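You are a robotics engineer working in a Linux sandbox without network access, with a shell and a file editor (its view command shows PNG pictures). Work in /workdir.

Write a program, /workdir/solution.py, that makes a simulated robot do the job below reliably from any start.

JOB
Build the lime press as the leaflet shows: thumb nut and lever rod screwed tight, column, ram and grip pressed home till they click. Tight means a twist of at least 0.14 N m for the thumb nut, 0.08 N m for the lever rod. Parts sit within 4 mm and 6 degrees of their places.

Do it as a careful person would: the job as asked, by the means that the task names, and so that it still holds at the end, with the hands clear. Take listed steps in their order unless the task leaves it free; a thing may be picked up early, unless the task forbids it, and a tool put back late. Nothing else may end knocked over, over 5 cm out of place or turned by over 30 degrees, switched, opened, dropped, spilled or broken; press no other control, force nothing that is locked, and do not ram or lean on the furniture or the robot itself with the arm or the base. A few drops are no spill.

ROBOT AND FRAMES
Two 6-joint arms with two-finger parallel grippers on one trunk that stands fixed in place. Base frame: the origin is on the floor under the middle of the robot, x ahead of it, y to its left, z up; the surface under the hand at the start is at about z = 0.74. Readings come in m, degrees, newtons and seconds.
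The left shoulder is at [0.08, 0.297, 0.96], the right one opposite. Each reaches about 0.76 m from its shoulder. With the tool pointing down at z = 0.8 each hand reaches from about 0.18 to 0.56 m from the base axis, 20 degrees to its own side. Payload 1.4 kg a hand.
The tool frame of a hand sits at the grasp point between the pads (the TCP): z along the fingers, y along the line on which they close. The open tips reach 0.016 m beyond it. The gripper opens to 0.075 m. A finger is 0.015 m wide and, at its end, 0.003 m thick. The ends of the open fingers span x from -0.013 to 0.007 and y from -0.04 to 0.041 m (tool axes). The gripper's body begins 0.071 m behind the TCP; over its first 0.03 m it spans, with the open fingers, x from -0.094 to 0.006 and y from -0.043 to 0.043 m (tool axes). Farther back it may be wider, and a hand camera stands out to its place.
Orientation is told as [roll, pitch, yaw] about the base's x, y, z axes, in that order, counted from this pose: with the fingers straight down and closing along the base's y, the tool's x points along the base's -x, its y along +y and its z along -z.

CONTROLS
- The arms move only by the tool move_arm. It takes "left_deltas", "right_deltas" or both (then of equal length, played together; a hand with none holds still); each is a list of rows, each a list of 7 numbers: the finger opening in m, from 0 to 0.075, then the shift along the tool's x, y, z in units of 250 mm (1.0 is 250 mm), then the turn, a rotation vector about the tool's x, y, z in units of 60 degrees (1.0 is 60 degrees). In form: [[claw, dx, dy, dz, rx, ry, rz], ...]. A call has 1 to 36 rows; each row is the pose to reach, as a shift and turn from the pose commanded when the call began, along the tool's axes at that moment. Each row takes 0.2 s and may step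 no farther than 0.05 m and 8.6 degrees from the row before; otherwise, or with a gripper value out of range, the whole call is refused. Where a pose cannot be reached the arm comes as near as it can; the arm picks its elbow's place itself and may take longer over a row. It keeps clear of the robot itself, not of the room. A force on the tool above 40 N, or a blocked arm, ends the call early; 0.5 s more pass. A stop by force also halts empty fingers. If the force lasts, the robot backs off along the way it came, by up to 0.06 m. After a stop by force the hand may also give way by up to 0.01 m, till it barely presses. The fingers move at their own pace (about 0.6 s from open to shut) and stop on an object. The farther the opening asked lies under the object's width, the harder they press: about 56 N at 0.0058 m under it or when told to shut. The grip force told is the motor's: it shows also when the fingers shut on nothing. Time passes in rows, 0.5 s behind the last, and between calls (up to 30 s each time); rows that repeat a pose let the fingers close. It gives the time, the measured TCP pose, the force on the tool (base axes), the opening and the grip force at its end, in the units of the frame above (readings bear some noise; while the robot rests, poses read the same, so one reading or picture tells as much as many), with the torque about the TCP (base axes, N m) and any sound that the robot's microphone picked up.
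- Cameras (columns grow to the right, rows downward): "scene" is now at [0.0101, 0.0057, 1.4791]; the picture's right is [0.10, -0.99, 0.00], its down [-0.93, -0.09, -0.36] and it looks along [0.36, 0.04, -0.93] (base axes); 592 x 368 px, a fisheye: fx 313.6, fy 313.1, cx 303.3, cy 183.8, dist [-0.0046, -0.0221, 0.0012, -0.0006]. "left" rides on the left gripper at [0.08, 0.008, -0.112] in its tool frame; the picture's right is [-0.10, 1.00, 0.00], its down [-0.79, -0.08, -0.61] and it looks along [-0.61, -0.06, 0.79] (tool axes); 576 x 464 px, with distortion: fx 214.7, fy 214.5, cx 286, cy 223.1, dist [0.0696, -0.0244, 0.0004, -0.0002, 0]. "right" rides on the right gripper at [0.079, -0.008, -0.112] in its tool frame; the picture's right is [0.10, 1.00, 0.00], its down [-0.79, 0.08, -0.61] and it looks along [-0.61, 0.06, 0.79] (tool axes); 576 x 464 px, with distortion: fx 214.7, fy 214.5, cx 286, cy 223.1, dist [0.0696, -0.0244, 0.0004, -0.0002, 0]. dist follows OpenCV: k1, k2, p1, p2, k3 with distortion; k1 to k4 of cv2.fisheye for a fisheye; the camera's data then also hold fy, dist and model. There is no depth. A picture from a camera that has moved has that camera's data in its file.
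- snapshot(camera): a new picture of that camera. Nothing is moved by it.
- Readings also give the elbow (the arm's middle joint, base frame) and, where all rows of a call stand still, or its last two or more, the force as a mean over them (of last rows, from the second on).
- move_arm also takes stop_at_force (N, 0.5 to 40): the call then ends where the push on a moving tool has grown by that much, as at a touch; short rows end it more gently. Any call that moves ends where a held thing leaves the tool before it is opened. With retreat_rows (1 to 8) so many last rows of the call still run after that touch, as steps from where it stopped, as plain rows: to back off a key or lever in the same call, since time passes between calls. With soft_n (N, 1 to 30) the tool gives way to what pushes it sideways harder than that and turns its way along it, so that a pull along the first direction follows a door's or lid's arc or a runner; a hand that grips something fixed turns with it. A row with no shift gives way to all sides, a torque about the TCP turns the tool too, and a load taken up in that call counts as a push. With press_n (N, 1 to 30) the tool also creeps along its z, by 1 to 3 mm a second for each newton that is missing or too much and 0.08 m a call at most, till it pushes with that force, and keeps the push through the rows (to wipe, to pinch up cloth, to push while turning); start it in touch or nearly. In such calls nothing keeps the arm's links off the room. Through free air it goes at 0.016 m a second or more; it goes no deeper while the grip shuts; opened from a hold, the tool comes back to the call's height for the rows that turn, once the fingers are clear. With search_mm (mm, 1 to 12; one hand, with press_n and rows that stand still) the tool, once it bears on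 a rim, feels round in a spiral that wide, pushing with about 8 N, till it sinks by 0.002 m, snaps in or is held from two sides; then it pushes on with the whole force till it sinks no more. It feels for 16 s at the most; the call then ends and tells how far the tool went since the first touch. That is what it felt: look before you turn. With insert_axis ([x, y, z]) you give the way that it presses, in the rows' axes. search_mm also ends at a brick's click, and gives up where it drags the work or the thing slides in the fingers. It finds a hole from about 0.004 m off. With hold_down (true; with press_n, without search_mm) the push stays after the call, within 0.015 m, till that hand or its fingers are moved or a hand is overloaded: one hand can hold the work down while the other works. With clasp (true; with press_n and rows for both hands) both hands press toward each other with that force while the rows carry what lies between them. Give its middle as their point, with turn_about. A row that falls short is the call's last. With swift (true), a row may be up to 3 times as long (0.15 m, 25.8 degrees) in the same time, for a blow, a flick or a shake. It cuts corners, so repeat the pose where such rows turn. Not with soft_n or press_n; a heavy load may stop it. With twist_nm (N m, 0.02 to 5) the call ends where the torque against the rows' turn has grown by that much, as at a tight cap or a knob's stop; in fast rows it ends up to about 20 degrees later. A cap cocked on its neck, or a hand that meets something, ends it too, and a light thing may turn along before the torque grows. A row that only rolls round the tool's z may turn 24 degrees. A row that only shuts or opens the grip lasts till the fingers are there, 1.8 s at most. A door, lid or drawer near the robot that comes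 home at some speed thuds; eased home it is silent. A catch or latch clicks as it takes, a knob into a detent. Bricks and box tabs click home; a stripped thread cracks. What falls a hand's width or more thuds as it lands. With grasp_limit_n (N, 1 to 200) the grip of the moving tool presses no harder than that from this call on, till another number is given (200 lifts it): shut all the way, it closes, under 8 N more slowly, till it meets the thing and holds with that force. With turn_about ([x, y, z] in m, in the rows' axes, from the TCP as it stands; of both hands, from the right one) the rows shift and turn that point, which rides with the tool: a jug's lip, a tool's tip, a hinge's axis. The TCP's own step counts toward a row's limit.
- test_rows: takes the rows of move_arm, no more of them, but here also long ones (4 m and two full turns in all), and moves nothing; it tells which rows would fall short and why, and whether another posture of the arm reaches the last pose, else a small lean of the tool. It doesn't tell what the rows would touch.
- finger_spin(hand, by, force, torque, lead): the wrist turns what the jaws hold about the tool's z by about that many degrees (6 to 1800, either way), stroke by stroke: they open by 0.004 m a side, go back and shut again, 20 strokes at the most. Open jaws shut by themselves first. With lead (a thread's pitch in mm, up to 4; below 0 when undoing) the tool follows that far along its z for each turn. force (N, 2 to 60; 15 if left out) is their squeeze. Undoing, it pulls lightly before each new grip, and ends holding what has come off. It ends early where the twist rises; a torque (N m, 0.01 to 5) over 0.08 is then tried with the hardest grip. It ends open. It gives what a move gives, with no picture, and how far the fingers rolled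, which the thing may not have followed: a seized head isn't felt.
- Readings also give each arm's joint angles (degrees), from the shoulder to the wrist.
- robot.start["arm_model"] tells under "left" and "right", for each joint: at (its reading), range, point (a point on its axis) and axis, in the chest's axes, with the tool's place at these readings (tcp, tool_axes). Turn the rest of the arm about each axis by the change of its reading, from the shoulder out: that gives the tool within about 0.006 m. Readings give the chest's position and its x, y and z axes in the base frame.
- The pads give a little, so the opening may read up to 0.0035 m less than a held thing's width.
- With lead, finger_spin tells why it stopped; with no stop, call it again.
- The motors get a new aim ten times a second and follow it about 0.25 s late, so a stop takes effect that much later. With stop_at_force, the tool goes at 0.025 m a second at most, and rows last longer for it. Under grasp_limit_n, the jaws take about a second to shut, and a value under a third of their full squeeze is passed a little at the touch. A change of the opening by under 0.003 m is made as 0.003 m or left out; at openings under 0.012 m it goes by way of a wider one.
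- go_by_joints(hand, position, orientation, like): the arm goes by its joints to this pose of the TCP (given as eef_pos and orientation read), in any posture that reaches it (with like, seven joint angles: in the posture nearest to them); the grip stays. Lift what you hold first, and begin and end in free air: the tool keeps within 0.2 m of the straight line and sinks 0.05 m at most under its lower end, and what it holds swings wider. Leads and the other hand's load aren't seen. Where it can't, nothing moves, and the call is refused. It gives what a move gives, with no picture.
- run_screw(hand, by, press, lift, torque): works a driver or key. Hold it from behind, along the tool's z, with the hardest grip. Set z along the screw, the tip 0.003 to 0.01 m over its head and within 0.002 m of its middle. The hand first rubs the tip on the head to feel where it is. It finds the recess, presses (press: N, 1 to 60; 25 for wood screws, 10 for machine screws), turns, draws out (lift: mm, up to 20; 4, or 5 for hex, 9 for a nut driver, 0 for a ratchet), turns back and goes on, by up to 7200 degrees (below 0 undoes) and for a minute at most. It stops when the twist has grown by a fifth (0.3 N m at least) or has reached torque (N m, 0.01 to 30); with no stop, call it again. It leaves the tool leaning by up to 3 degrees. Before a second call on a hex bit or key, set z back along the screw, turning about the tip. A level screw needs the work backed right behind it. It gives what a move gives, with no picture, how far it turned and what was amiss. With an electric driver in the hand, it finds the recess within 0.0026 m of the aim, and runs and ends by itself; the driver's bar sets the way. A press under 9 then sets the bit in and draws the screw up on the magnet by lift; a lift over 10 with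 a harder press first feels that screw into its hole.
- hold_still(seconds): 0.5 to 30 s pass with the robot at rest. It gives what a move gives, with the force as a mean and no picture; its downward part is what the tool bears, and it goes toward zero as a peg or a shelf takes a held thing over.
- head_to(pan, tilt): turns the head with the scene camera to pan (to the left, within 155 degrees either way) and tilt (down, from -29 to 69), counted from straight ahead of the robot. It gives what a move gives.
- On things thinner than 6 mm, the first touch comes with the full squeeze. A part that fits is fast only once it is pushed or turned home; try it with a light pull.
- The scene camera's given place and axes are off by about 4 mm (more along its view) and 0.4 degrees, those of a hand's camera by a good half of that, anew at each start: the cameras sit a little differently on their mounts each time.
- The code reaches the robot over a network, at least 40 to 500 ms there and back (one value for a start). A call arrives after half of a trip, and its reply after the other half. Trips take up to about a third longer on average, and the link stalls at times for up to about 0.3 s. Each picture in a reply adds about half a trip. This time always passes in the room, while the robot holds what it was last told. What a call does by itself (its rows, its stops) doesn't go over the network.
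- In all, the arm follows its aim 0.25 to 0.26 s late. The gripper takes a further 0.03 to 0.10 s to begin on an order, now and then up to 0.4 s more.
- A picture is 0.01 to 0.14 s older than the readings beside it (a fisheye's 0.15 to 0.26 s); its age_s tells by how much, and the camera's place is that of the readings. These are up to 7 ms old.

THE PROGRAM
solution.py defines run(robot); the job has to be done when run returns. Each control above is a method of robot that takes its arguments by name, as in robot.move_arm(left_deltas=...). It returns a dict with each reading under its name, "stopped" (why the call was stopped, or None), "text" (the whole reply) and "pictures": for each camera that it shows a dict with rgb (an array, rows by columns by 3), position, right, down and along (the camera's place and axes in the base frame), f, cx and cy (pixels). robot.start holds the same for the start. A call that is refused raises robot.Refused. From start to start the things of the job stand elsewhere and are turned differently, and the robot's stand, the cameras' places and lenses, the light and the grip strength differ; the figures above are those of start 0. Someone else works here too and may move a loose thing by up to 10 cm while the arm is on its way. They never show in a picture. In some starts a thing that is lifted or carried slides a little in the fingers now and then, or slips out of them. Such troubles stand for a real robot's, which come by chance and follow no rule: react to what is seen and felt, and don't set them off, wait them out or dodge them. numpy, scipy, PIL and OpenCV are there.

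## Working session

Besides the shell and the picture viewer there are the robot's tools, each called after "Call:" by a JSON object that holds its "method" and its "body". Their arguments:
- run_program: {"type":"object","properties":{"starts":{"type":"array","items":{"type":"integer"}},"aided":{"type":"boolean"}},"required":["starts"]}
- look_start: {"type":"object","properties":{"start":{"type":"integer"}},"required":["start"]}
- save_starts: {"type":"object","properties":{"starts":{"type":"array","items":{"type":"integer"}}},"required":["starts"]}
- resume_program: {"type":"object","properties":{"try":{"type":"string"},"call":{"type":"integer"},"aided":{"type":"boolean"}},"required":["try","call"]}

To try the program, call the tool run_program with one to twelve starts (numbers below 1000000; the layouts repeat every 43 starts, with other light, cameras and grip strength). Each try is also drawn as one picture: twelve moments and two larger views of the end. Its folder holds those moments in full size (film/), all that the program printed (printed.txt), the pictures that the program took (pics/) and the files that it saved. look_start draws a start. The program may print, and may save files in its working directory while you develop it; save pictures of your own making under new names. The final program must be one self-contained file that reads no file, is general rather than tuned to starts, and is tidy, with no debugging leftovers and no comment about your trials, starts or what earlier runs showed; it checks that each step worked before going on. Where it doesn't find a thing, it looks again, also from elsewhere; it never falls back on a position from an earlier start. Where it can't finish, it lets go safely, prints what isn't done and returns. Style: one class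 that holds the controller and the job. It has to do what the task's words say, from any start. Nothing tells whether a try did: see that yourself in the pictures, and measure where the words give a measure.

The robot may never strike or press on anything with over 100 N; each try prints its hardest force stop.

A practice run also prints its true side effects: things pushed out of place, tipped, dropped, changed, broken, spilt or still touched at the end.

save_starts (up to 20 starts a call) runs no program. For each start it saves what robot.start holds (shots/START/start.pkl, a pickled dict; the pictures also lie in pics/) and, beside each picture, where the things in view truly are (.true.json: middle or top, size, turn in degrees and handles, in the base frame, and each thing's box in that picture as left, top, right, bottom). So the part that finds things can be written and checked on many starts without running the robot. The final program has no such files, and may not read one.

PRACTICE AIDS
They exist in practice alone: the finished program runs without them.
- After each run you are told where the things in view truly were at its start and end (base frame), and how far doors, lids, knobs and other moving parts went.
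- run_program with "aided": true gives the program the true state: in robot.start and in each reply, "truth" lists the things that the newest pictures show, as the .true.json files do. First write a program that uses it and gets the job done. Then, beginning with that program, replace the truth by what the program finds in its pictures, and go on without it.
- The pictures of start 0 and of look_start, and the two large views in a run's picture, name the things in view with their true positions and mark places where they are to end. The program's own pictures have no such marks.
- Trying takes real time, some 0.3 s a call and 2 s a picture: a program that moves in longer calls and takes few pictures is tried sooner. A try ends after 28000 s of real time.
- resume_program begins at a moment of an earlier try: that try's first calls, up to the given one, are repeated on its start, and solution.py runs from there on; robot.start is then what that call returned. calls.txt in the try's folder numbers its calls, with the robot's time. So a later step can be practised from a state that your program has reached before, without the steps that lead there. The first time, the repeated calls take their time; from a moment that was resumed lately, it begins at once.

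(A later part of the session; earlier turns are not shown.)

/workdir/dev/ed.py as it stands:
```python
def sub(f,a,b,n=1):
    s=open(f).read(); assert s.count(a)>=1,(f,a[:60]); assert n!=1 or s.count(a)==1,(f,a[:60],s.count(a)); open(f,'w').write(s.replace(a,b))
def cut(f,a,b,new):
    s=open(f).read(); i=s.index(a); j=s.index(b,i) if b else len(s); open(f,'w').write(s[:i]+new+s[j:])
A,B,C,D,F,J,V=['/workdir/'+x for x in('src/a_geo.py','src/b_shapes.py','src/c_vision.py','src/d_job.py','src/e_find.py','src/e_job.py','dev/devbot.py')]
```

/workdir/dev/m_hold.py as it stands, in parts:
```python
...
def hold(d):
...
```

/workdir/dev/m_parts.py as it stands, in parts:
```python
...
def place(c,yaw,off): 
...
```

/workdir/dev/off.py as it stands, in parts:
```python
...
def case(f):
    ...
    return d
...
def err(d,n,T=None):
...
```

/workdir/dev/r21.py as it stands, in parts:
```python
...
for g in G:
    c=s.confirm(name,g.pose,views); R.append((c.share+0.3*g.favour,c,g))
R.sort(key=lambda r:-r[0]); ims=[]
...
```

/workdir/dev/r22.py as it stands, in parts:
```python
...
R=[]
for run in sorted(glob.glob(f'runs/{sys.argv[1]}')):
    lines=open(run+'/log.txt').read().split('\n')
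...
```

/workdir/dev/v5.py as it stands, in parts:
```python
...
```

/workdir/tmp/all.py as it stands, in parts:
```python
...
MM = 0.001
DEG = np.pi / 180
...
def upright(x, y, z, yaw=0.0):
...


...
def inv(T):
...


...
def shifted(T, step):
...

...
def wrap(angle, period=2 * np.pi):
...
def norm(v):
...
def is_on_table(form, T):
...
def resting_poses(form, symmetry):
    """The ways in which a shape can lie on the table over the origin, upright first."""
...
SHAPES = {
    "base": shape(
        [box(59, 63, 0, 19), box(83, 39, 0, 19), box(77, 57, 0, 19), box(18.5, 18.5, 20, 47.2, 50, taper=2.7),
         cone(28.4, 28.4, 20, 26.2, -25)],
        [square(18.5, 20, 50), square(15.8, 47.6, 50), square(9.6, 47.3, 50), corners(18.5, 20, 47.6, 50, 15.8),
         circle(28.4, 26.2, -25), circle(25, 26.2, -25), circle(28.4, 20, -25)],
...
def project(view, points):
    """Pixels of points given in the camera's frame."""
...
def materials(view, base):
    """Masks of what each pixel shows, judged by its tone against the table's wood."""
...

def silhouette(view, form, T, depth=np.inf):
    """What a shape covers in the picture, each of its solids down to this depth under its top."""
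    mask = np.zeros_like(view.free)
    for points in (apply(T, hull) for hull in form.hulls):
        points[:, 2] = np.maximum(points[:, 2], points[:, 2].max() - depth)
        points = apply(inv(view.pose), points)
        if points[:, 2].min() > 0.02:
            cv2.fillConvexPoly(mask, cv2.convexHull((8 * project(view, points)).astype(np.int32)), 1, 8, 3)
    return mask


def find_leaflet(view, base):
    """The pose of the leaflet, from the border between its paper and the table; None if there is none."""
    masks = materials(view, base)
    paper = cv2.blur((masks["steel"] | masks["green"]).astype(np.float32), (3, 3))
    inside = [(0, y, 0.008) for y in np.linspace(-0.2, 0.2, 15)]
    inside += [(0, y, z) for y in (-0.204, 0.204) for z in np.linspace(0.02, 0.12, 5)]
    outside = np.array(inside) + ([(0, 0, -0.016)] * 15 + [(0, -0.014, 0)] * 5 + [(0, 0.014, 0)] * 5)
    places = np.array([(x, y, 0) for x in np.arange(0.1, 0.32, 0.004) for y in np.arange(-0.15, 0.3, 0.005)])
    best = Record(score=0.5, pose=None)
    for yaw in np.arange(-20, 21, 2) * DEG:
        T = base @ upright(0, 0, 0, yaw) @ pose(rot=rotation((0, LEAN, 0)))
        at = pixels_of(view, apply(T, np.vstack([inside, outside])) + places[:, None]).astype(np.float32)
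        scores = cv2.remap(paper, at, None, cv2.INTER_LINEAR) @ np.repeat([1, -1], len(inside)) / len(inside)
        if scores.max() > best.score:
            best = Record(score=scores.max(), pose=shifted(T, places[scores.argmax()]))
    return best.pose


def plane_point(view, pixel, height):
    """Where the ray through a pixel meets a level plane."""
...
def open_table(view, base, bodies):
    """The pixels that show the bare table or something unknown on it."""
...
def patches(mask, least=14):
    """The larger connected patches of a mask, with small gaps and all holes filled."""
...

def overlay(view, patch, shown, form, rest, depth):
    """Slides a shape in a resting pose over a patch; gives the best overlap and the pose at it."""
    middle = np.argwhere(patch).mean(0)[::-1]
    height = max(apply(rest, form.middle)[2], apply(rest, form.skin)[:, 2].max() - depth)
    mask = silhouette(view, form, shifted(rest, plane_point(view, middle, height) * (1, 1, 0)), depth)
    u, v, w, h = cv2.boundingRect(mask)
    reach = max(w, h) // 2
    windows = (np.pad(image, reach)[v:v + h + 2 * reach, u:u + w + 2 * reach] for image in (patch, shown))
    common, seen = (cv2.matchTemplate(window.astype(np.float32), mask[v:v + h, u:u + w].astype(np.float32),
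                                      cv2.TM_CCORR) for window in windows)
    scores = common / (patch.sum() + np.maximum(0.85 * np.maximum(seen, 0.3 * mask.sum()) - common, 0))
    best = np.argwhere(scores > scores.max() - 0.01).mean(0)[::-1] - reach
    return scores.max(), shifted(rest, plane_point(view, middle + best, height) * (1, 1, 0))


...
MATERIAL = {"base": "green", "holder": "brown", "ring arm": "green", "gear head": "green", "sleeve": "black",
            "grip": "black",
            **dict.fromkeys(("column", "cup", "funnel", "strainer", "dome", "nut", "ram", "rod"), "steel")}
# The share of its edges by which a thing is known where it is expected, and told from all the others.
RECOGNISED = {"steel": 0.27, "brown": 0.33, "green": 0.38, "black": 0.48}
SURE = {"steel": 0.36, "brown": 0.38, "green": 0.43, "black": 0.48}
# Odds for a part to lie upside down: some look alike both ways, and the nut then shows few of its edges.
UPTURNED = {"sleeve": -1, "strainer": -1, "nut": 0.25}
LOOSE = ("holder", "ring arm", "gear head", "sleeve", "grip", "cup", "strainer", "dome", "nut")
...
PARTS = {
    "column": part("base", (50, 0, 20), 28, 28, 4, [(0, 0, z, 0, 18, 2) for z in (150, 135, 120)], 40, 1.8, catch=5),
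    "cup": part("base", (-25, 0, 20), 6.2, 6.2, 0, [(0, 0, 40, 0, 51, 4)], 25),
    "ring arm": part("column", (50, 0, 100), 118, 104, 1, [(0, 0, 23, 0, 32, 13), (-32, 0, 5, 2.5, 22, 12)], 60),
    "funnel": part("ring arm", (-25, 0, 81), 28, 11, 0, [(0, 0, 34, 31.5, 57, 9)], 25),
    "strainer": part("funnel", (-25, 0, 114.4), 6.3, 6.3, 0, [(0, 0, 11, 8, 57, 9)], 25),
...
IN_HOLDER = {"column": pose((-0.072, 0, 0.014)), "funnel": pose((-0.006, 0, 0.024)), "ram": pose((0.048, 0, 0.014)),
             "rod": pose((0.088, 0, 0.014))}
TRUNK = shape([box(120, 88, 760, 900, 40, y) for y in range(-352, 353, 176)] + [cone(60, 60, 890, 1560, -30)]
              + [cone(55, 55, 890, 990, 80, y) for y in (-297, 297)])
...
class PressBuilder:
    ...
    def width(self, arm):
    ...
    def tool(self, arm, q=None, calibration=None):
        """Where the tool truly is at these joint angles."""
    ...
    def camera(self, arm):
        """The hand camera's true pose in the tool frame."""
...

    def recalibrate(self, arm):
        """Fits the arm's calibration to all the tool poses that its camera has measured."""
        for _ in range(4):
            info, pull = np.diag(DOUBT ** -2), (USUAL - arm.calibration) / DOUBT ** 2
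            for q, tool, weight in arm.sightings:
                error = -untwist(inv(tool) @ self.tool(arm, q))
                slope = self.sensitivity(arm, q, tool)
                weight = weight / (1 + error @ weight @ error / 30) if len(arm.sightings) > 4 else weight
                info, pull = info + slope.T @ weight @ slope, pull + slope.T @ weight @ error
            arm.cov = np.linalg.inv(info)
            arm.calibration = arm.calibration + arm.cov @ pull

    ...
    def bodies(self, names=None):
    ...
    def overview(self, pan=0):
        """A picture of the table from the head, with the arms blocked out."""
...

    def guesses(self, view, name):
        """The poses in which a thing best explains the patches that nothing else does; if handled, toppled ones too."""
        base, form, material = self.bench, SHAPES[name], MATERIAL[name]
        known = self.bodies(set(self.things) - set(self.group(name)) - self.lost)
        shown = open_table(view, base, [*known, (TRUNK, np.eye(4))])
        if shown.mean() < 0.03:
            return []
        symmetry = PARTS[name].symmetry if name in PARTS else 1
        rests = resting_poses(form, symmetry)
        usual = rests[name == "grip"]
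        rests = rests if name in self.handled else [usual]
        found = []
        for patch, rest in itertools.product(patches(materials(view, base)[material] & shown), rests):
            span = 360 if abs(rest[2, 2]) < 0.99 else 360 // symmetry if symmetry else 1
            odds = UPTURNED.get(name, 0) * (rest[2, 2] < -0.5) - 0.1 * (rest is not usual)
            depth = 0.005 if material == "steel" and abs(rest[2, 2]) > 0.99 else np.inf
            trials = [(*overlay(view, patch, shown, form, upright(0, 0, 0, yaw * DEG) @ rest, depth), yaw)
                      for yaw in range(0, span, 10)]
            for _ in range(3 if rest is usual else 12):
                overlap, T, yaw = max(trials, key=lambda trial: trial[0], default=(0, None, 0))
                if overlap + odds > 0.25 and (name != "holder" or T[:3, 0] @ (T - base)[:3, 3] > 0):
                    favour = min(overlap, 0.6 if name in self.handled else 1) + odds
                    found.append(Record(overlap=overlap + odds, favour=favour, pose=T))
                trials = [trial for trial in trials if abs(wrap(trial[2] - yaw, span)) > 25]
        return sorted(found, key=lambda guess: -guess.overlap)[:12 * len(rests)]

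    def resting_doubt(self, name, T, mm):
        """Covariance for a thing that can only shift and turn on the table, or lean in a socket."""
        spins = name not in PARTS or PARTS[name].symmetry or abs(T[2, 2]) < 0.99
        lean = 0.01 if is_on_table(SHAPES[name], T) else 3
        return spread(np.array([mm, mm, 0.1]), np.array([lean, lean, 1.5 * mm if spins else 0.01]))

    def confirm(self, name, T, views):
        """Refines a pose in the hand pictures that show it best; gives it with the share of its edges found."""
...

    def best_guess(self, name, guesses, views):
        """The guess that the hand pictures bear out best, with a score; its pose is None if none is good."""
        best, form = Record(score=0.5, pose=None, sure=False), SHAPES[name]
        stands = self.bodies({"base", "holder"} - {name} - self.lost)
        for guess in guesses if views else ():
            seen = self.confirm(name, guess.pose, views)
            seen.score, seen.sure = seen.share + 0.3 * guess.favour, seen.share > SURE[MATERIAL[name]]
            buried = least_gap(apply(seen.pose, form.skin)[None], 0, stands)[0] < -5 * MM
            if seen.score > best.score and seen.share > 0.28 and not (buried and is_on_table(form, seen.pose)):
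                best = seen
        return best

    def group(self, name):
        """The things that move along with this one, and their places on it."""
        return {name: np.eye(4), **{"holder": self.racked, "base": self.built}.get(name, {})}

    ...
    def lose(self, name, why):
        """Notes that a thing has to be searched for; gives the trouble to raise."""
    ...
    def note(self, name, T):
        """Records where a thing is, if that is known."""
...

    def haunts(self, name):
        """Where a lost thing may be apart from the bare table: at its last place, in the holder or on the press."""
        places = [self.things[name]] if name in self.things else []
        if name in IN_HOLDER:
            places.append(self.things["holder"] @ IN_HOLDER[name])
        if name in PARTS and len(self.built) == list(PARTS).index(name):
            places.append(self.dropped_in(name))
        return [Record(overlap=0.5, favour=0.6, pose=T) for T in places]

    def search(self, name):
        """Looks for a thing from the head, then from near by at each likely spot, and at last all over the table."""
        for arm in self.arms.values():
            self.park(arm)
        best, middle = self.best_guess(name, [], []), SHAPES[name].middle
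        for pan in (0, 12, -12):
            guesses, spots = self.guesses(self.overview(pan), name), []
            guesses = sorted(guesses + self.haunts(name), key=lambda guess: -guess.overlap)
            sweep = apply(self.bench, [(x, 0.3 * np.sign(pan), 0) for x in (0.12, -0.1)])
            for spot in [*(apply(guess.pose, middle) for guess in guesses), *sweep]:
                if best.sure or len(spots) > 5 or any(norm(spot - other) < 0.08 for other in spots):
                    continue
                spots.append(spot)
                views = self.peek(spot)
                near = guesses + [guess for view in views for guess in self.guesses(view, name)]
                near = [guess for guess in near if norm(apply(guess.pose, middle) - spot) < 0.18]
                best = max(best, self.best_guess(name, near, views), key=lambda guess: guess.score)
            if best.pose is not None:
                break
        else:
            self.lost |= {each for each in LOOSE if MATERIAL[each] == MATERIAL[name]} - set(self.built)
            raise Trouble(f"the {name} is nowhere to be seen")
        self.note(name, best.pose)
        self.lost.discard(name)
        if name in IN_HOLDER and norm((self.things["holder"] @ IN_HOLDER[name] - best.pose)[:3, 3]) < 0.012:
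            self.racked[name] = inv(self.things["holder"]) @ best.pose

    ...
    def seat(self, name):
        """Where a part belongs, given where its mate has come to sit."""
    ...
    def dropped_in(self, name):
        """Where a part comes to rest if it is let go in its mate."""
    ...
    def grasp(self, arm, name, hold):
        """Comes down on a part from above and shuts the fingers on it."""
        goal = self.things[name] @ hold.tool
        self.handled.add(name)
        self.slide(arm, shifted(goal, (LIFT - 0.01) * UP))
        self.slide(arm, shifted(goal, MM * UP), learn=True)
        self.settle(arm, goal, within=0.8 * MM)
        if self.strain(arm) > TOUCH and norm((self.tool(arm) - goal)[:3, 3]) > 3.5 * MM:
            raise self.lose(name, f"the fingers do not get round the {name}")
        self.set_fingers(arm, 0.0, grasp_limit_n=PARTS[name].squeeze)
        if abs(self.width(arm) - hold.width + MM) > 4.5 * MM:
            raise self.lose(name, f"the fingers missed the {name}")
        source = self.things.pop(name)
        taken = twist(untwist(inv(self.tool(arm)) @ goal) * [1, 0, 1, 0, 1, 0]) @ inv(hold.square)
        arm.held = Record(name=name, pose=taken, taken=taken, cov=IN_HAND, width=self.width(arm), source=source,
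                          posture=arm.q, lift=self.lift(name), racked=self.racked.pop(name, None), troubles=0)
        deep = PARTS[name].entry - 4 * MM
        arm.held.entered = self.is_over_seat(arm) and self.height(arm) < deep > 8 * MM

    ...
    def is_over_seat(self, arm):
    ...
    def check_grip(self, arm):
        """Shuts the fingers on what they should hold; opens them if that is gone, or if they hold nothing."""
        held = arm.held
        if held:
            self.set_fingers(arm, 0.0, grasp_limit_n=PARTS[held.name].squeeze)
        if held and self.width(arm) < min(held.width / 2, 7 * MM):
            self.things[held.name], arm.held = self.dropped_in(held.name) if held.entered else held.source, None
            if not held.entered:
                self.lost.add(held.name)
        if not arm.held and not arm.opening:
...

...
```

```bash
cd /workdir && export OMP_NUM_THREADS=1 OPENBLAS_NUM_THREADS=1 && cat > dev/e36.py <<'EOF'
from ed import *
cut(F,"    def guesses(self, view, name):","    def resting_doubt(",'''    def traces(self, view, name):
        """The open table in a picture, and the patches of a thing's material on it that nothing else explains."""
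        known = self.bodies(set(self.things) - set(self.group(name)) - self.lost)
        shown = open_table(view, self.bench, [*known, (TRUNK, np.eye(4))])
        return shown, patches(materials(view, self.bench)[MATERIAL[name]] & shown) if shown.mean() > 0.03 else []

    def guesses(self, view, name):
        """The poses in which a thing best explains its traces; if it was handled, toppled ones too."""
        form, symmetry = SHAPES[name], PARTS[name].symmetry if name in PARTS else 1
        rests = resting_poses(form, symmetry)
        usual = rests[name == "grip"]
        rests = rests if name in self.handled else [usual]
        (shown, traces), found = self.traces(view, name), []
        for patch, rest in itertools.product(traces, rests):
            span = 360 if abs(rest[2, 2]) < 0.99 else 360 // symmetry if symmetry else 1
            odds = UPTURNED.get(name, 0) * (rest[2, 2] < -0.5) - 0.1 * (rest is not usual)
            trials = [(*overlay(view, patch, shown, form, upright(0, 0, 0, yaw * DEG) @ rest, MATERIAL[name]), yaw)
                      for yaw in range(0, span, 10)]
            for _ in range(3 if rest is usual else 12):
                overlap, T, yaw = max(trials, key=lambda trial: trial[0], default=(0, None, 0))
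                if overlap + odds > 0.25 and (name != "holder" or T[:3, 0] @ (T - self.bench)[:3, 3] > 0):
                    found.append(Record(overlap=overlap + odds, odds=odds, pose=T))
                trials = [trial for trial in trials if abs(wrap(trial[2] - yaw, span)) > 25]
        return sorted(found, key=lambda guess: -guess.overlap)[:12 * len(rests)]

''')
cut(F,"    def best_guess(","    def group(",'''    def best_guess(self, name, guesses, views):
        """The guess that edges and traces in the hand pictures bear out best; its pose is None if none is good."""
        best, form, material = Record(score=0.6, pose=None, sure=False), SHAPES[name], MATERIAL[name]
        traces = [(view, *self.traces(view, name)) for view in views]
        for guess in guesses if views else ():
            seen = self.confirm(name, guess.pose, views)
            cover = min(coverage(traces, form, seen.pose, material), 0.9) if is_on_table(form, seen.pose) else 0.55
            seen.score = seen.share + 0.5 * cover + 0.3 * guess.odds
            seen.sure = seen.share + 0.5 * cover > SURE[material]
            if seen.score > best.score and seen.share > 0.22 and cover > 0.35:
                best = seen
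        return best

''')
cut(F,"    def haunts(","    def search(",'''    def haunts(self, name, unlikely):
        """Where a lost thing may be apart from the bare table: at its last place, in the holder or in its seat."""
        places = [self.things[name]] if name in self.things else []
        if name in IN_HOLDER:
            places.append(self.things["holder"] @ IN_HOLDER[name])
        if unlikely and name in PARTS and len(self.built) == list(PARTS).index(name):
            places.append(self.dropped_in(name))
        return [Record(overlap=0.5, odds=0, pose=T) for T in places]

''')
sub(F,"guesses + self.haunts(name),","guesses + self.haunts(name, pan != 0),")
cut(C,"def silhouette(","def find_leaflet(",'''def silhouette(view, form, T, material=None):
    """What a shape covers in the picture; of upright steel only the tops, since its sides mirror the table."""
    mask, depth = np.zeros_like(view.free), 0.005 if material == "steel" and abs(T[2, 2]) > 0.99 else np.inf
    for points in (apply(T, hull) for hull in form.hulls):
        points[:, 2] = np.maximum(points[:, 2], points[:, 2].max() - depth)
        points = apply(inv(view.pose), points)
        if points[:, 2].min() > 0.02:
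            cv2.fillConvexPoly(mask, cv2.convexHull((8 * project(view, points)).astype(np.int32)), 1, 8, 3)
    return mask


''')
sub(C,"def overlay(view, patch, shown, form, rest, depth):","def overlay(view, patch, shown, form, rest, material):")
sub(C,"""    height = max(apply(rest, form.middle)[2], apply(rest, form.skin)[:, 2].max() - depth)
    mask = silhouette(view, form, shifted(rest, plane_point(view, middle, height) * (1, 1, 0)), depth)
""","""    height = max(apply(rest, form.middle)[2], apply(rest, form.skin)[:, 2].max() - shown_depth(rest, material))
    mask = silhouette(view, form, shifted(rest, plane_point(view, middle, height) * (1, 1, 0)), material)
""")
sub(C,'''def silhouette(view, form, T, material=None):
    """What a shape covers in the picture; of upright steel only the tops, since its sides mirror the table."""
    mask, depth = np.zeros_like(view.free), 0.005 if material == "steel" and abs(T[2, 2]) > 0.99 else np.inf
''','''def shown_depth(T, material):
    """How far down from their tops solids show their material: the sides of upright steel mirror the table."""
    return 0.005 if material == "steel" and abs(T[2, 2]) > 0.99 else np.inf


def silhouette(view, form, T, material=None):
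    """What a shape covers in the picture, or what of it shows this material."""
    mask = np.zeros_like(view.free)
''')
sub(C,"points[:, 2].max() - depth)","points[:, 2].max() - shown_depth(T, material))")
open(C,'a').write('''

def coverage(traces, form, T, material):
    """How well a shape overlaps the patches in the (view, open table, patches) pictures that show its place."""
    total = weight = 0
    for view, shown, found in traces:
        whole = silhouette(view, form, T, material)
        seen = (whole & shown) > 0
        touched = [patch for patch in found if patch[seen].any()]
        common, area = sum(patch[seen].sum() for patch in touched), sum(patch.sum() for patch in touched)
        share = seen.sum() / max(whole.sum(), 1)
        total += share * common / max(area + max(0.85 * seen.sum() - common, 0), 1)
        weight += share
    return total / max(weight, 0.5)
''')
sub(D,'''# The share of its edges by which a thing is known where it is expected, and told from all the others.
RECOGNISED = {"steel": 0.27, "brown": 0.33, "green": 0.38, "black": 0.48}
SURE = {"steel": 0.36, "brown": 0.38, "green": 0.43, "black": 0.48}''','''# The share of its edges by which a thing is known where it is expected, and the score that ends a search.
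RECOGNISED = {"steel": 0.27, "brown": 0.33, "green": 0.38, "black": 0.48}
SURE = {"steel": 0.75, "brown": 0.75, "green": 0.88, "black": 0.85}''')
EOF
cd dev && python3 e36.py && cd .. && cat > dev/r24.py <<'EOF'
"""replay the survey's recognition: r24.py pattern"""
from off import *
for run in sorted(glob.glob(f'runs/{sys.argv[1]}')):
    ds=[]
    for f in sorted(glob.glob(run+'/v*.pkl')):
        d=case(f)
        if not('calibrate' in d['why'] or 'survey' in d['why']): break
        ds.append(d)
    d=ds[-1]; s=d['s']; P=[]; out=[]; t0=time.process_time()
    for x in ds:
        if x['side']!='scene':
            a=s.arms[x['side']]; x['v'].pose=s.tool(a,x['s'].arms[x['side']].q)@s.camera(a); P.append(x['v'])
    for x in ds: d['truth']={**x['truth'],**d['truth']}
    for name in LOOSE:
        G=s.guesses(d['v'],name); b=s.best_guess(name,G,P)
        G2=[g for g in G if b.pose is None or norm((g.pose-b.pose)[:3,3])>0.03]; b2=s.best_guess(name,G2,P)
        s.note(name,b.pose); e=err(d,name) if b.pose is not None else None
        out.append('%s %s'%(name[:3],'NONE' if b.pose is None else '%.0f/%.0f%s e%s'%(b.score*100,b.share*100,'' if b.sure else '?','-' if e is None else '%.0f'%norm(e)))+('' if b2.pose is None else ' (%.0f)'%(b2.score*100)))
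    print(run[5:].replace('_start',':'),'|'.join(out),flush=True)
EOF
(timeout 570 python3 dev/r24.py "031*" > tmp/o1 2>&1 & timeout 570 python3 dev/r24.py "032*" > tmp/o2 2>&1; wait; cat tmp/o1 tmp/o2)
```

```text
031:101 hol 86/44 e1|rin 104/63 e1 (70)|gea 93/48 e3 (61)|sle 103/58 e0|gri 93/66 e7 (82)|cup 92/49 e2|str 90/59 e2|dom 78/47 e1|nut 77/43 e1
031:102 hol 89/51 e1|rin 101/56 e1|gea 105/60 e0 (62)|sle 95/50 e3|gri 121/76 e1 (84)|cup 92/50 e0|str 89/65 e1|dom 81/55 e5|nut 66/40? e0
031:44 hol 91/47 e1|rin 111/66 e1|gea 102/57 e1 (65)|sle 90/52 e8|gri 113/74 e1 (87)|cup 92/52 e1|str 101/67 e1|dom 83/57 e1|nut 72/52? e1
031:54 hol 94/52 e1|rin 105/68 e1|gea 108/63 e2 (70)|sle 108/65 e1|gri 122/77 e1 (98)|cup 102/58 e1|str 112/73 e1|dom 73/43? e2|nut 79/49 e1
031:7 hol 89/48 e2|rin 99/57 e2|gea 90/45 e3 (75)|sle 81/41? e5|gri 107/65 e1 (82)|cup 88/46 e1|str 92/64 e1|dom 78/50 e5|nut 70/40? e1
031:86 hol 95/50 e0|rin 104/66 e2|gea 105/60 e2 (79)|sle 89/50 e3|gri 120/77 e1 (89)|cup 97/53 e1|str 94/69 e1|dom 86/52 e1|nut 79/49 e1
031:91 hol 90/50 e2|rin 107/62 e1 (71)|gea 98/57 e2 (67)|sle 102/57 e0|gri 111/67 e1 (92)|cup 94/54 e1|str 101/66 e2|dom 80/48 e5|nut 81/48 e1
031:92 hol 81/39 e1|rin 96/51 e1|gea 90/45 e2|sle 88/43 e1|gri 108/63 e0 (85)|cup 72/42? e1|str 92/52 e2|dom 70/36? e1|nut 71/43? e1
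031:93 hol 93/51 e2|rin 108/63 e2 (108)|gea 97/52 e2 (78)|sle 89/45 e4|gri 108/64 e1 (85)|cup 96/52 e1|str 99/67 e1 (66)|dom 86/52 e7|nut 83/50 e1
031:96 hol 97/52 e1|rin 103/61 e0 (60)|gea 100/56 e3 (64)|sle 93/53 e1|gri 118/75 e4 (89)|cup 92/50 e1|str 106/68 e1|dom 82/52 e0|nut 78/44 e1
031:98 hol 82/44 e1|rin 89/45 e4 (68)|gea 92/47 e2|sle 94/50 e3|gri 98/55 e1 (81)|cup 93/50 e1|str 95/60 e1|dom 78/49 e0|nut 77/45 e1
031:99 hol 98/53 e1|rin 94/62 e2 (78)|gea 107/62 e1 (64)|sle 97/54 e0|gri 120/77 e1 (93)|cup 96/55 e0|str 91/63 e2|dom 87/51 e4|nut 82/47 e1
032:130 hol 87/48 e1|rin 112/67 e1 (61)|gea 101/56 e1 (70)|sle 88/48 e4|gri 112/71 e1 (85)|cup 95/55 e1|str 100/64 e1|dom 79/52 e0|nut 74/47? e1
032:131 hol 89/44 e1|rin 102/57 e1 (64)|gea 101/56 e2 (70)|sle 93/53 e5|gri 90/54 e2 (88)|cup 95/52 e1|str 92/51 e1|dom 74/48? e2|nut 80/48 e0
032:132 hol 93/53 e0|rin 100/56 e6|gea 109/64 e0 (74)|sle 99/54 e1|gri 115/74 e2 (87)|cup 98/55 e1|str 105/67 e1|dom 79/45 e1|nut 69/48? e1
032:133 hol 91/53 e0|rin 106/61 e2|gea 110/65 e0 (69)|sle 107/62 e1|gri 117/74 e0 (86)|cup 96/57 e1|str 111/69 e1|dom 90/56 e1|nut 71/53? e1
032:138 hol 89/49 e1|rin 96/51 e7 (94)|gea 99/54 e2 (65)|sle 101/57 e2|gri 107/64 e3 (98)|cup 92/52 e2|str 101/58 e1|dom 77/47 e1|nut 81/53 e0
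032:140 hol 85/43 e2|rin 84/51? e3 (61)|gea 100/55 e3 (73)|sle 100/55 e1|gri 109/64 e2 (91)|cup 92/52 e1|str 96/64 e1|dom 77/43 e5|nut 77/45 e0
032:143 hol 80/39 e1|rin 72/43? e4|gea 96/51 e1 (61)|sle 92/48 e2|gri 89/58 e3 (70)|cup 84/46 e1|str 89/50 e2|dom 61/40? e3|nut 66/44? e1
032:146 hol 90/45 e2|rin 107/66 e1|gea 108/63 e2|sle 92/47 e1|gri 103/60 e3 (99)|cup 90/49 e1|str 89/51 e1|dom 79/48 e1|nut 72/40? e0
032:147 hol 87/44 e1|rin 104/60 e2 (80)|gea 101/56 e2 (68)|sle 98/53 e1|gri 122/78 e1 (88)|cup 92/52 e1|str 102/64 e1|dom 71/45? e5|nut 64/42? e2
032:86 hol 94/49 e0|rin 107/69 e2|gea 104/59 e2 (80)|sle 89/49 e3|gri 119/76 e1 (87)|cup 99/55 e1|str 95/68 e1|dom 86/52 e1|nut 80/51 e1
032:98 hol 82/45 e1|rin 90/46 e4 (69)|gea 92/47 e1|sle 95/52 e3|gri 98/55 e1 (81)|cup 95/53 e0|str 94/59 e1|dom 81/51 e1|nut 77/45 e1
032:99 hol 96/51 e1|rin 92/61 e2 (68)|gea 107/62 e1 (63)|sle 96/53 e0|gri 120/77 e1 (93)|cup 97/57 e0|str 89/61 e2|dom 85/50 e4|nut 79/44 e1
```

```bash
cd /workdir && export OMP_NUM_THREADS=1 OPENBLAS_NUM_THREADS=1 && cat > dev/e37.py <<'EOF'
from ed import *
cut(C,"def coverage(",None,'''def coverage(traces, form, T, material):
    """How well a shape overlaps the patches that it touches, over several (view, open table, patches)."""
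    common = union = 0
    for view, shown, found in traces:
        seen = (silhouette(view, form, T, material) & shown) > 0
        touched = [patch for patch in found if patch[seen].any()]
        both = sum(patch[seen].sum() for patch in touched)
        common += both
        union += sum(patch.sum() for patch in touched) + max(0.85 * seen.sum() - both, 0)
    return common / max(union, 1)
''')
sub(F,'''        return shown, patches(materials(view, self.bench)[MATERIAL[name]] & shown) if shown.mean() > 0.03 else []
''','''        if shown.mean() < 0.03:
            return 0 * shown, []
        return shown, patches(materials(view, self.bench)[MATERIAL[name]] & shown)
''')
EOF
cd dev && python3 e37.py && cd .. && (timeout 570 python3 dev/r24.py "031*" > tmp/o1 2>&1 & timeout 570 python3 dev/r24.py "032*" > tmp/o2 2>&1; wait; cat tmp/o1 tmp/o2)
```

```text
031:101 hol 82/44 e1|rin 103/63 e1 (71)|gea 93/48 e3 (61)|sle 103/58 e0|gri 99/66 e7 (87)|cup 94/49 e2|str 92/59 e2|dom 78/47 e1|nut 80/43 e1
031:102 hol 90/51 e1|rin 101/56 e1|gea 105/60 e0 (62)|sle 95/50 e3|gri 121/76 e1 (84)|cup 95/50 e0|str 91/65 e1|dom 81/55 e5|nut 71/40? e0
031:44 hol 86/47 e1|rin 111/66 e1|gea 102/57 e1 (64)|sle 93/52 e8|gri 105/74 e1 (80)|cup 87/52 e1|str 106/67 e1|dom 86/57 e1|nut 75/52 e1
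031:54 hol 91/52 e1|rin 107/68 e1|gea 108/63 e2 (70)|sle 110/65 e1|gri 122/77 e1 (98)|cup 103/58 e1|str 114/73 e1|dom 73/43? e2|nut 82/49 e1
031:7 hol 86/48 e2|rin 100/57 e2 (60)|gea 90/45 e3 (75)|sle 81/41? e5|gri 108/65 e1 (84)|cup 91/46 e1|str 95/64 e1|dom 79/50 e5|nut 77/40 e1
031:86 hol 95/50 e0|rin 105/66 e2|gea 105/60 e2 (80)|sle 92/50 e3|gri 120/77 e1 (88)|cup 98/53 e1|str 98/69 e1|dom 87/52 e1|nut 84/49 e1
031:91 hol 86/50 e2|rin 107/62 e1 (73)|gea 99/57 e2 (70)|sle 102/57 e0|gri 109/67 e1 (90)|cup 98/54 e1|str 104/66 e2|dom 80/48 e5|nut 85/48 e1
031:92 hol 80/39 e1|rin 96/51 e1 (62)|gea 90/45 e2 (60)|sle 88/43 e1|gri 108/63 e0 (85)|cup 75/42? e1|str 96/52 e2|dom 75/36 e1|nut 73/43? e1
031:93 hol 94/51 e2|rin 107/63 e2 (107)|gea 97/52 e2 (78)|sle 90/45 e4|gri 108/64 e1 (85)|cup 97/52 e1|str 104/67 e1 (65)|dom 86/52 e7|nut 88/50 e1
031:96 hol 97/52 e1|rin 102/61 e0|gea 101/56 e3 (65)|sle 95/53 e1|gri 119/75 e4 (91)|cup 89/50 e1|str 110/68 e1|dom 84/52 e0|nut 80/44 e1
031:98 hol 78/44 e1|rin 90/45 e4 (68)|gea 92/47 e2 (61)|sle 95/51 e3|gri 97/55 e1 (81)|cup 93/50 e1|str 97/60 e1|dom 81/49 e0|nut 79/45 e1
031:99 hol 97/53 e1|rin 102/62 e2 (86)|gea 107/62 e1 (63)|sle 99/54 e0|gri 121/77 e1 (95)|cup 97/55 e0|str 96/63 e2|dom 87/51 e4|nut 90/47 e1
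032:130 hol 82/48 e1|rin 112/67 e1 (60)|gea 101/56 e1 (70)|sle 92/48 e4|gri 113/71 e1 (85)|cup 94/55 e1|str 104/64 e1|dom 83/52 e0|nut 79/47 e1
032:131 hol 89/44 e1|rin 102/57 e1 (66)|gea 101/56 e2 (68)|sle 94/53 e5|gri 94/54 e2 (92)|cup 97/52 e1|str 94/51 e1|dom 81/48 e2|nut 84/48 e0
032:132 hol 91/53 e0|rin 101/56 e6 (61)|gea 109/64 e0 (75)|sle 99/54 e1|gri 118/74 e2 (90)|cup 99/55 e1|str 107/67 e1|dom 83/45 e1|nut NONE
032:133 hol 88/53 e0|rin 106/61 e2|gea 110/65 e0 (70)|sle 107/62 e1|gri 117/74 e0 (86)|cup 102/57 e1|str 114/69 e1|dom 94/56 e1|nut 76/53 e1
032:138 hol 93/49 e1|rin 96/51 e7 (94)|gea 99/54 e2 (63)|sle 102/57 e2 (60)|gri 104/64 e3 (96)|cup 97/52 e2|str 102/58 e1|dom 80/47 e1|nut 86/53 e0
032:140 hol 81/43 e2|rin 88/51? e3 (64)|gea 100/55 e3 (73)|sle 99/55 e1|gri 109/64 e2 (91)|cup 97/52 e1|str 101/64 e1|dom 69/43? e5|nut 81/45 e0
032:143 hol 80/39 e1|rin 70/43? e4|gea 96/51 e1 (62)|sle 91/48 e2|gri 89/58 e3 (71)|cup 88/46 e1|str 92/50 e2|dom NONE|nut 69/44? e1
032:146 hol 90/45 e2|rin 109/66 e1|gea 108/63 e2 (61)|sle 92/47 e1|gri 104/60 e3 (101)|cup 94/49 e1|str 94/51 e1|dom 81/48 e1|nut 81/40 e0
032:147 hol 83/44 e1|rin 103/60 e2 (82)|gea 101/56 e2 (69)|sle 98/53 e1|gri 121/78 e1 (87)|cup 97/52 e1|str 108/64 e1|dom 73/45? e5|nut 72/42? e2
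032:86 hol 94/49 e0|rin 108/69 e2|gea 104/59 e2 (80)|sle 92/49 e3|gri 119/76 e1 (86)|cup 100/55 e1|str 99/68 e1|dom 87/52 e1|nut 86/51 e1
032:98 hol 79/45 e1|rin 91/46 e4 (70)|gea 92/47 e1 (61)|sle 97/52 e3|gri 97/55 e1 (81)|cup 95/53 e0|str 97/59 e1|dom 83/51 e1|nut 78/45 e1
032:99 hol 92/51 e1|rin 101/61 e2 (73)|gea 107/62 e1 (63)|sle 98/53 e0|gri 120/77 e1 (94)|cup 99/57 e0|str 95/61 e2|dom 86/50 e4|nut 86/44 e1
```

```bash
cd /workdir && export OMP_NUM_THREADS=1 OPENBLAS_NUM_THREADS=1 && cat > dev/e38.py <<'EOF'
from ed import *
sub(F,'''            cover = min(coverage(traces, form, seen.pose, material), 0.9) if is_on_table(form, seen.pose) else 0.55
''','''            cover = np.clip(coverage(traces, form, seen.pose, material), min(guess.overlap, 0.6), 0.9)
''')
sub(F,'''        return [Record(overlap=0.5, odds=0, pose=T) for T in places]
''','''        return [Record(overlap=0.4 if is_on_table(SHAPES[name], T) else 0.55, odds=0, pose=T) for T in places]
''')
# a miss clears the last place; a loss over the seat is looked for there
sub(J,'''        if abs(self.width(arm) - hold.width + MM) > 4.5 * MM:
            raise self.lose(name, f"the fingers missed the {name}")
        source = self.things.pop(name)
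''','''        if abs(self.width(arm) - hold.width + MM) > 4.5 * MM:
            if self.width(arm) < 3 * MM and name not in self.racked:
                del self.things[name]
            raise self.lose(name, f"the fingers missed the {name}")
        source = self.things.pop(name)
''')
sub(J,'''            self.things[held.name], arm.held = self.dropped_in(held.name) if held.entered else held.source, None
''','''            self.things[held.name] = self.dropped_in(held.name) if self.is_over_seat(arm) else held.source
            arm.held = None
''')
EOF
cd dev && python3 e38.py && cd .. && (timeout 570 python3 dev/r20.py "03[01]*" > tmp/o1 2>&1 & timeout 570 python3 dev/r20.py "032*" > tmp/o2 2>&1; wait; cat tmp/o1 tmp/o2 | cut -c1-210)
```

```text
030_start19 dome 256 (0, 176.0) cpu 4 S13 top 9mm | 0.95/0.55! tilt 0 az 42 e1
030_start47 ring arm 174 (0, 156.0) cpu 30 S66 top 2mm | 1.07/0.62! tilt 0 az -114 e1
031_start44 grip 590 (87, -112.0) cpu 2 S10 top 4mm | 1.23/0.78! tilt 88 az 156 e3
031_start86 dome 231 (119, 9.0) cpu 7 S13 top 12mm | 0.82/0.48! tilt 122 az 127 e2 | - | - | -
031_start86 dome 278 (118, -16.0) cpu 19 S13 top 9mm | 0.77/0.46! tilt 122 az 99 e3 | S13 top 10mm | 0.77/0.46! tilt 122 az 99 e2 | S13 top 11mm | 0.77/0.46! tilt 122 az 100 e2 | S13 top 11mm | 0.77/0.46! tilt 
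031_start86 dome 286 (118, -16.0) cpu 16 S13 top 10mm | 0.77/0.46! tilt 122 az 99 e2 | S13 top 11mm | 0.77/0.46! tilt 122 az 100 e2 | S13 top 11mm | 0.77/0.46! tilt 122 az 100 e2 | S13 top 10mm | 0.80/0.49! til
031_start86 dome 293 (118, -16.0) cpu 11 S13 top 11mm | 0.77/0.46! tilt 122 az 100 e2 | S13 top 11mm | 0.77/0.46! tilt 122 az 100 e2 | S13 top 10mm | 0.80/0.49! tilt 122 az 100 e2
031_start86 dome 300 (118, -16.0) cpu 8 S13 top 11mm | 0.77/0.46! tilt 122 az 100 e2 | S13 top 10mm | 0.80/0.49! tilt 122 az 100 e2
031_start86 dome 307 (118, -16.0) cpu 4 S13 top 10mm | 0.80/0.49! tilt 122 az 100 e2
031_start99 funnel 163 (6, -88.0) cpu 2 S13 top 34mm | 0.69/0.39 tilt 0 az -155 e25
032_start131 ring arm 120 (0, -158.0) cpu 24 S57 top 5mm | 1.06/0.61! tilt 0 az -46 e1
032_start138 funnel 187 (180, -116.0) cpu 4 S12 top 17mm | 0.91/0.49! tilt 180 az 58 e2
032_start138 funnel 253 (40, -144.0) cpu 4 S12 top 6mm | 0.91/0.49! tilt 41 az -34 e2
032_start138 dome 358 (119, 170.0) cpu 4 S12 top 4mm | 0.70/0.35 tilt 122 az -91 e2 | 0.61/0.24 tilt 122 az 81 e7
032_start138 dome 374 (119, 170.0) cpu 10 S12 top 3mm | 0.70/0.34 tilt 122 az -91 e1 | - | 0.74/0.34! tilt 122 az -81 e178 | 0.87/0.52! tilt 122 az -89 e2
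032_start138 dome 413 (118, 166.0) cpu 10 S11 top 3mm | 0.69/0.30 tilt 122 az -97 e2 | - | 0.70/0.30 tilt 122 az -71 e185 | -
032_start138 dome 453 (118, 166.0) cpu 9 S11 top 3mm | 0.67/0.28 tilt 122 az -96 e2 | 0.68/0.24 tilt 0 az 3 e4 | 0.79/0.37! tilt 122 az -83 e181 | -
032_start138 dome 493 (118, 166.0) cpu 10 S11 top 3mm | 0.70/0.31 tilt 122 az -96 e2 | - | 0.68/0.28 tilt 122 az -74 e184 | -
032_start138 dome 533 (118, 166.0) cpu 5 S11 top 2mm | 0.68/0.30 tilt 122 az -98 e2 | -
032_start138 dome 550 (118, 166.0) cpu 10 S11 top 3mm | 0.68/0.29 tilt 122 az -97 e2 | - | 0.65/0.28 tilt 122 az -70 e185 | -
032_start140 dome 229 (0, 24.0) cpu 4 S12 top 7mm | 0.93/0.55! tilt 0 az 20 e3
032_start147 dome 241 (0, -106.0) cpu 7 S12 top 6mm | 0.79/0.34! tilt 0 az -99 e4 | 0.83/0.42! tilt 0 az -26 e2
032_start86 dome 230 (119, 124.0) cpu 5 S26 top 62mm | 0.70/0.38 tilt 122 az -133 e1
032_start99 gear head 342 (0, -79.0) cpu 23 S69 top 3mm | 1.03/0.58! tilt 0 az 117 e1
```

```bash
cd /workdir && export OMP_NUM_THREADS=1 OPENBLAS_NUM_THREADS=1 && cat > dev/e39.py <<'EOF'
from ed import *
cut(F,"        for pan in (0, 12, -12):\n            guesses, spots","                spots.append(spot)",'''        for pan in (0, 12, -12):
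            guesses, spots = self.guesses(self.overview(pan), name), []
            guesses = sorted(guesses + self.haunts(name, pan != 0), key=lambda guess: -guess.overlap)
            sweep = apply(self.bench, [(x, 0.3 * np.sign(pan), 0) for x in (0.12, -0.1)])
            for k, spot in enumerate([*(apply(guess.pose, middle) for guess in guesses), *sweep]):
                if best.sure or len(spots) > 5 or k >= len(guesses) and best.pose is not None:
                    break
                if any(norm(spot - other) < 0.08 for other in spots):
                    continue
''')
EOF
cd dev && python3 e39.py && cd .. && ls runs/032_start138/v04[5-7]*; python3 dev/r21.py 032_start138 dome 455 470 474
```

```text
runs/032_start138/v0455.pkl
runs/032_start138/v0457.pkl
runs/032_start138/v0461.pkl
runs/032_start138/v0464.pkl
runs/032_start138/v0467.pkl
runs/032_start138/v0470.pkl
runs/032_start138/v0473.pkl
runs/032_start138/v0477.pklTraceback (most recent call last):
  File "/workdir/dev/r21.py", line 4, in <module>
    ds=[case(f'runs/{run}/v{n:04d}.pkl') for n in ns]; d=ds[1]; s=d['s']; d['truth']=ds[0]['truth']; views=[x['v'] for x in ds[1:]]
        ~~~~^^^^^^^^^^^^^^^^^^^^^^^^^^^^
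  File "/workdir/dev/off.py", line 12, in case
    d=load(f); s=PressBuilder.__new__(PressBuilder); vars(s).update(d['state']); s.reply=d['widths']; d['s']=s; upgrade(s); d['f']=f[5:-4]
  File "/workdir/dev/v5.py", line 3, in load
    d=pickle.load(open(f,'rb')); v=Record(**d['view']); r,g,b=cv2.split(cv2.GaussianBlur(v.rgb.astype(np.float32),(0,0),0.5)); v.tones=np.dstack([(r+g+b)/3,1.5*(g-r),r-b]); d['v']=v; return d
                  ~~~~^^^^^^^^
FileNotFoundError: [Errno 2] No such file or directory: 'runs/032_start138/v0474.pkl'
```

View /workdir/tmp/a.png

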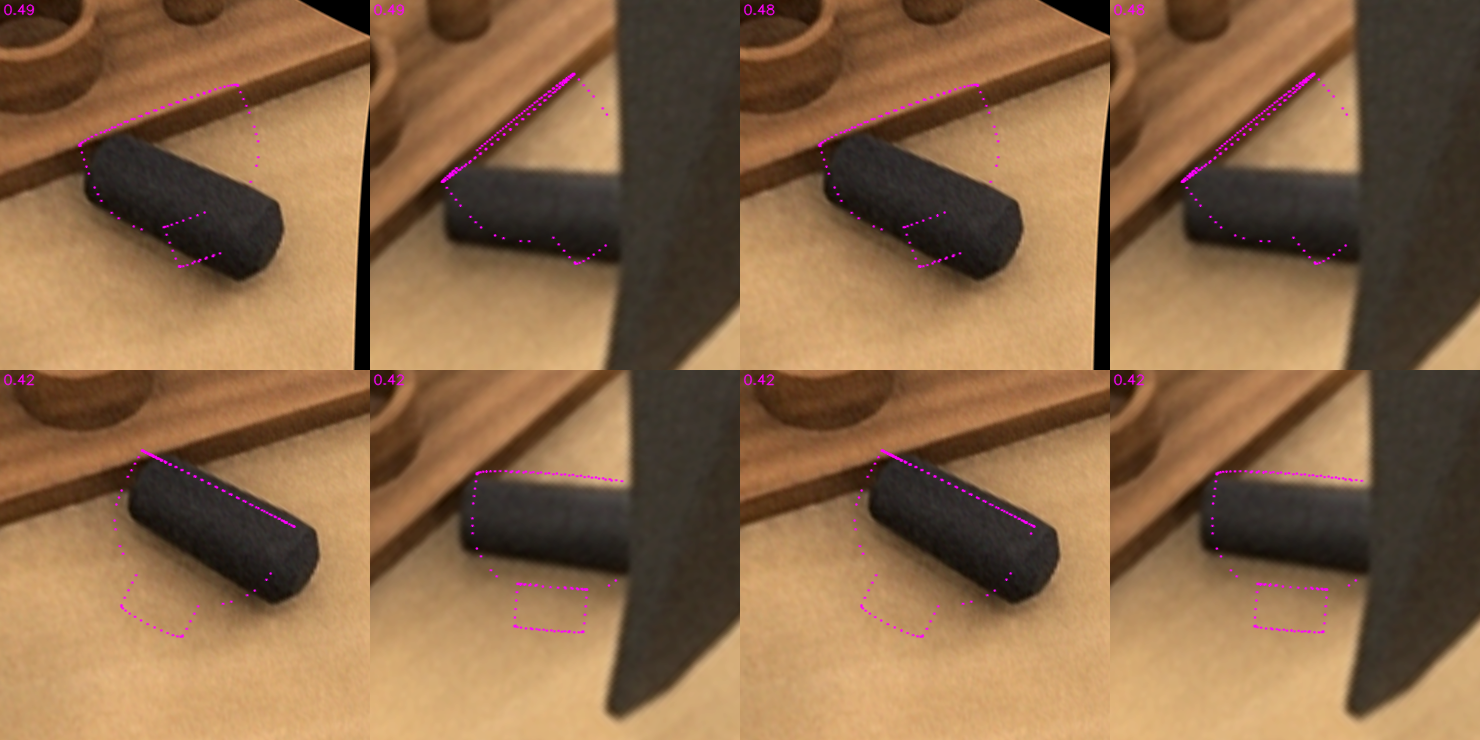

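```bash
cd /workdir && export OMP_NUM_THREADS=1 OPENBLAS_NUM_THREADS=1 && sed -i 's/0.3\*g.favour/0.3*min(g.overlap,0.6)/' dev/r21.py && python3 dev/r21.py 032_start138 dome 455 470 473
```

```text
0.55 share 0.37 ov 0.76 tilt 122 az -70->-83 [183.8 6.1 0.6] [181.4 1.0 0.6]
0.52 share 0.34 ov 0.63 tilt 122 az -160->-175 [165.2 -1.5 0.6] [184.3 7.1 0.6]
0.47 share 0.29 ov 0.68 tilt 122 az 130->118 [178.2 10.1 0.6] [176.9 14.5 0.6]
0.45 share 0.27 ov 0.60 tilt 122 az 70->79 [173.7 3.7 0.6] [166.0 11.4 0.5]
0.44 share 0.26 ov 0.61 tilt 122 az 100->80 [174.3 7.5 0.6] [165.7 11.7 0.5]
0.44 share 0.26 ov 0.65 tilt 0 az 0->-34 [175.7 2.6 2.0] [175.0 -0.0 2.0]
0.43 share 0.26 ov 0.57 tilt 122 az -40->-47 [187.4 6.0 0.6] [191.1 1.8 0.5]
0.43 share 0.26 ov 0.57 tilt 122 az 170->176 [162.6 -1.0 0.6] [181.5 -3.0 0.6]
```

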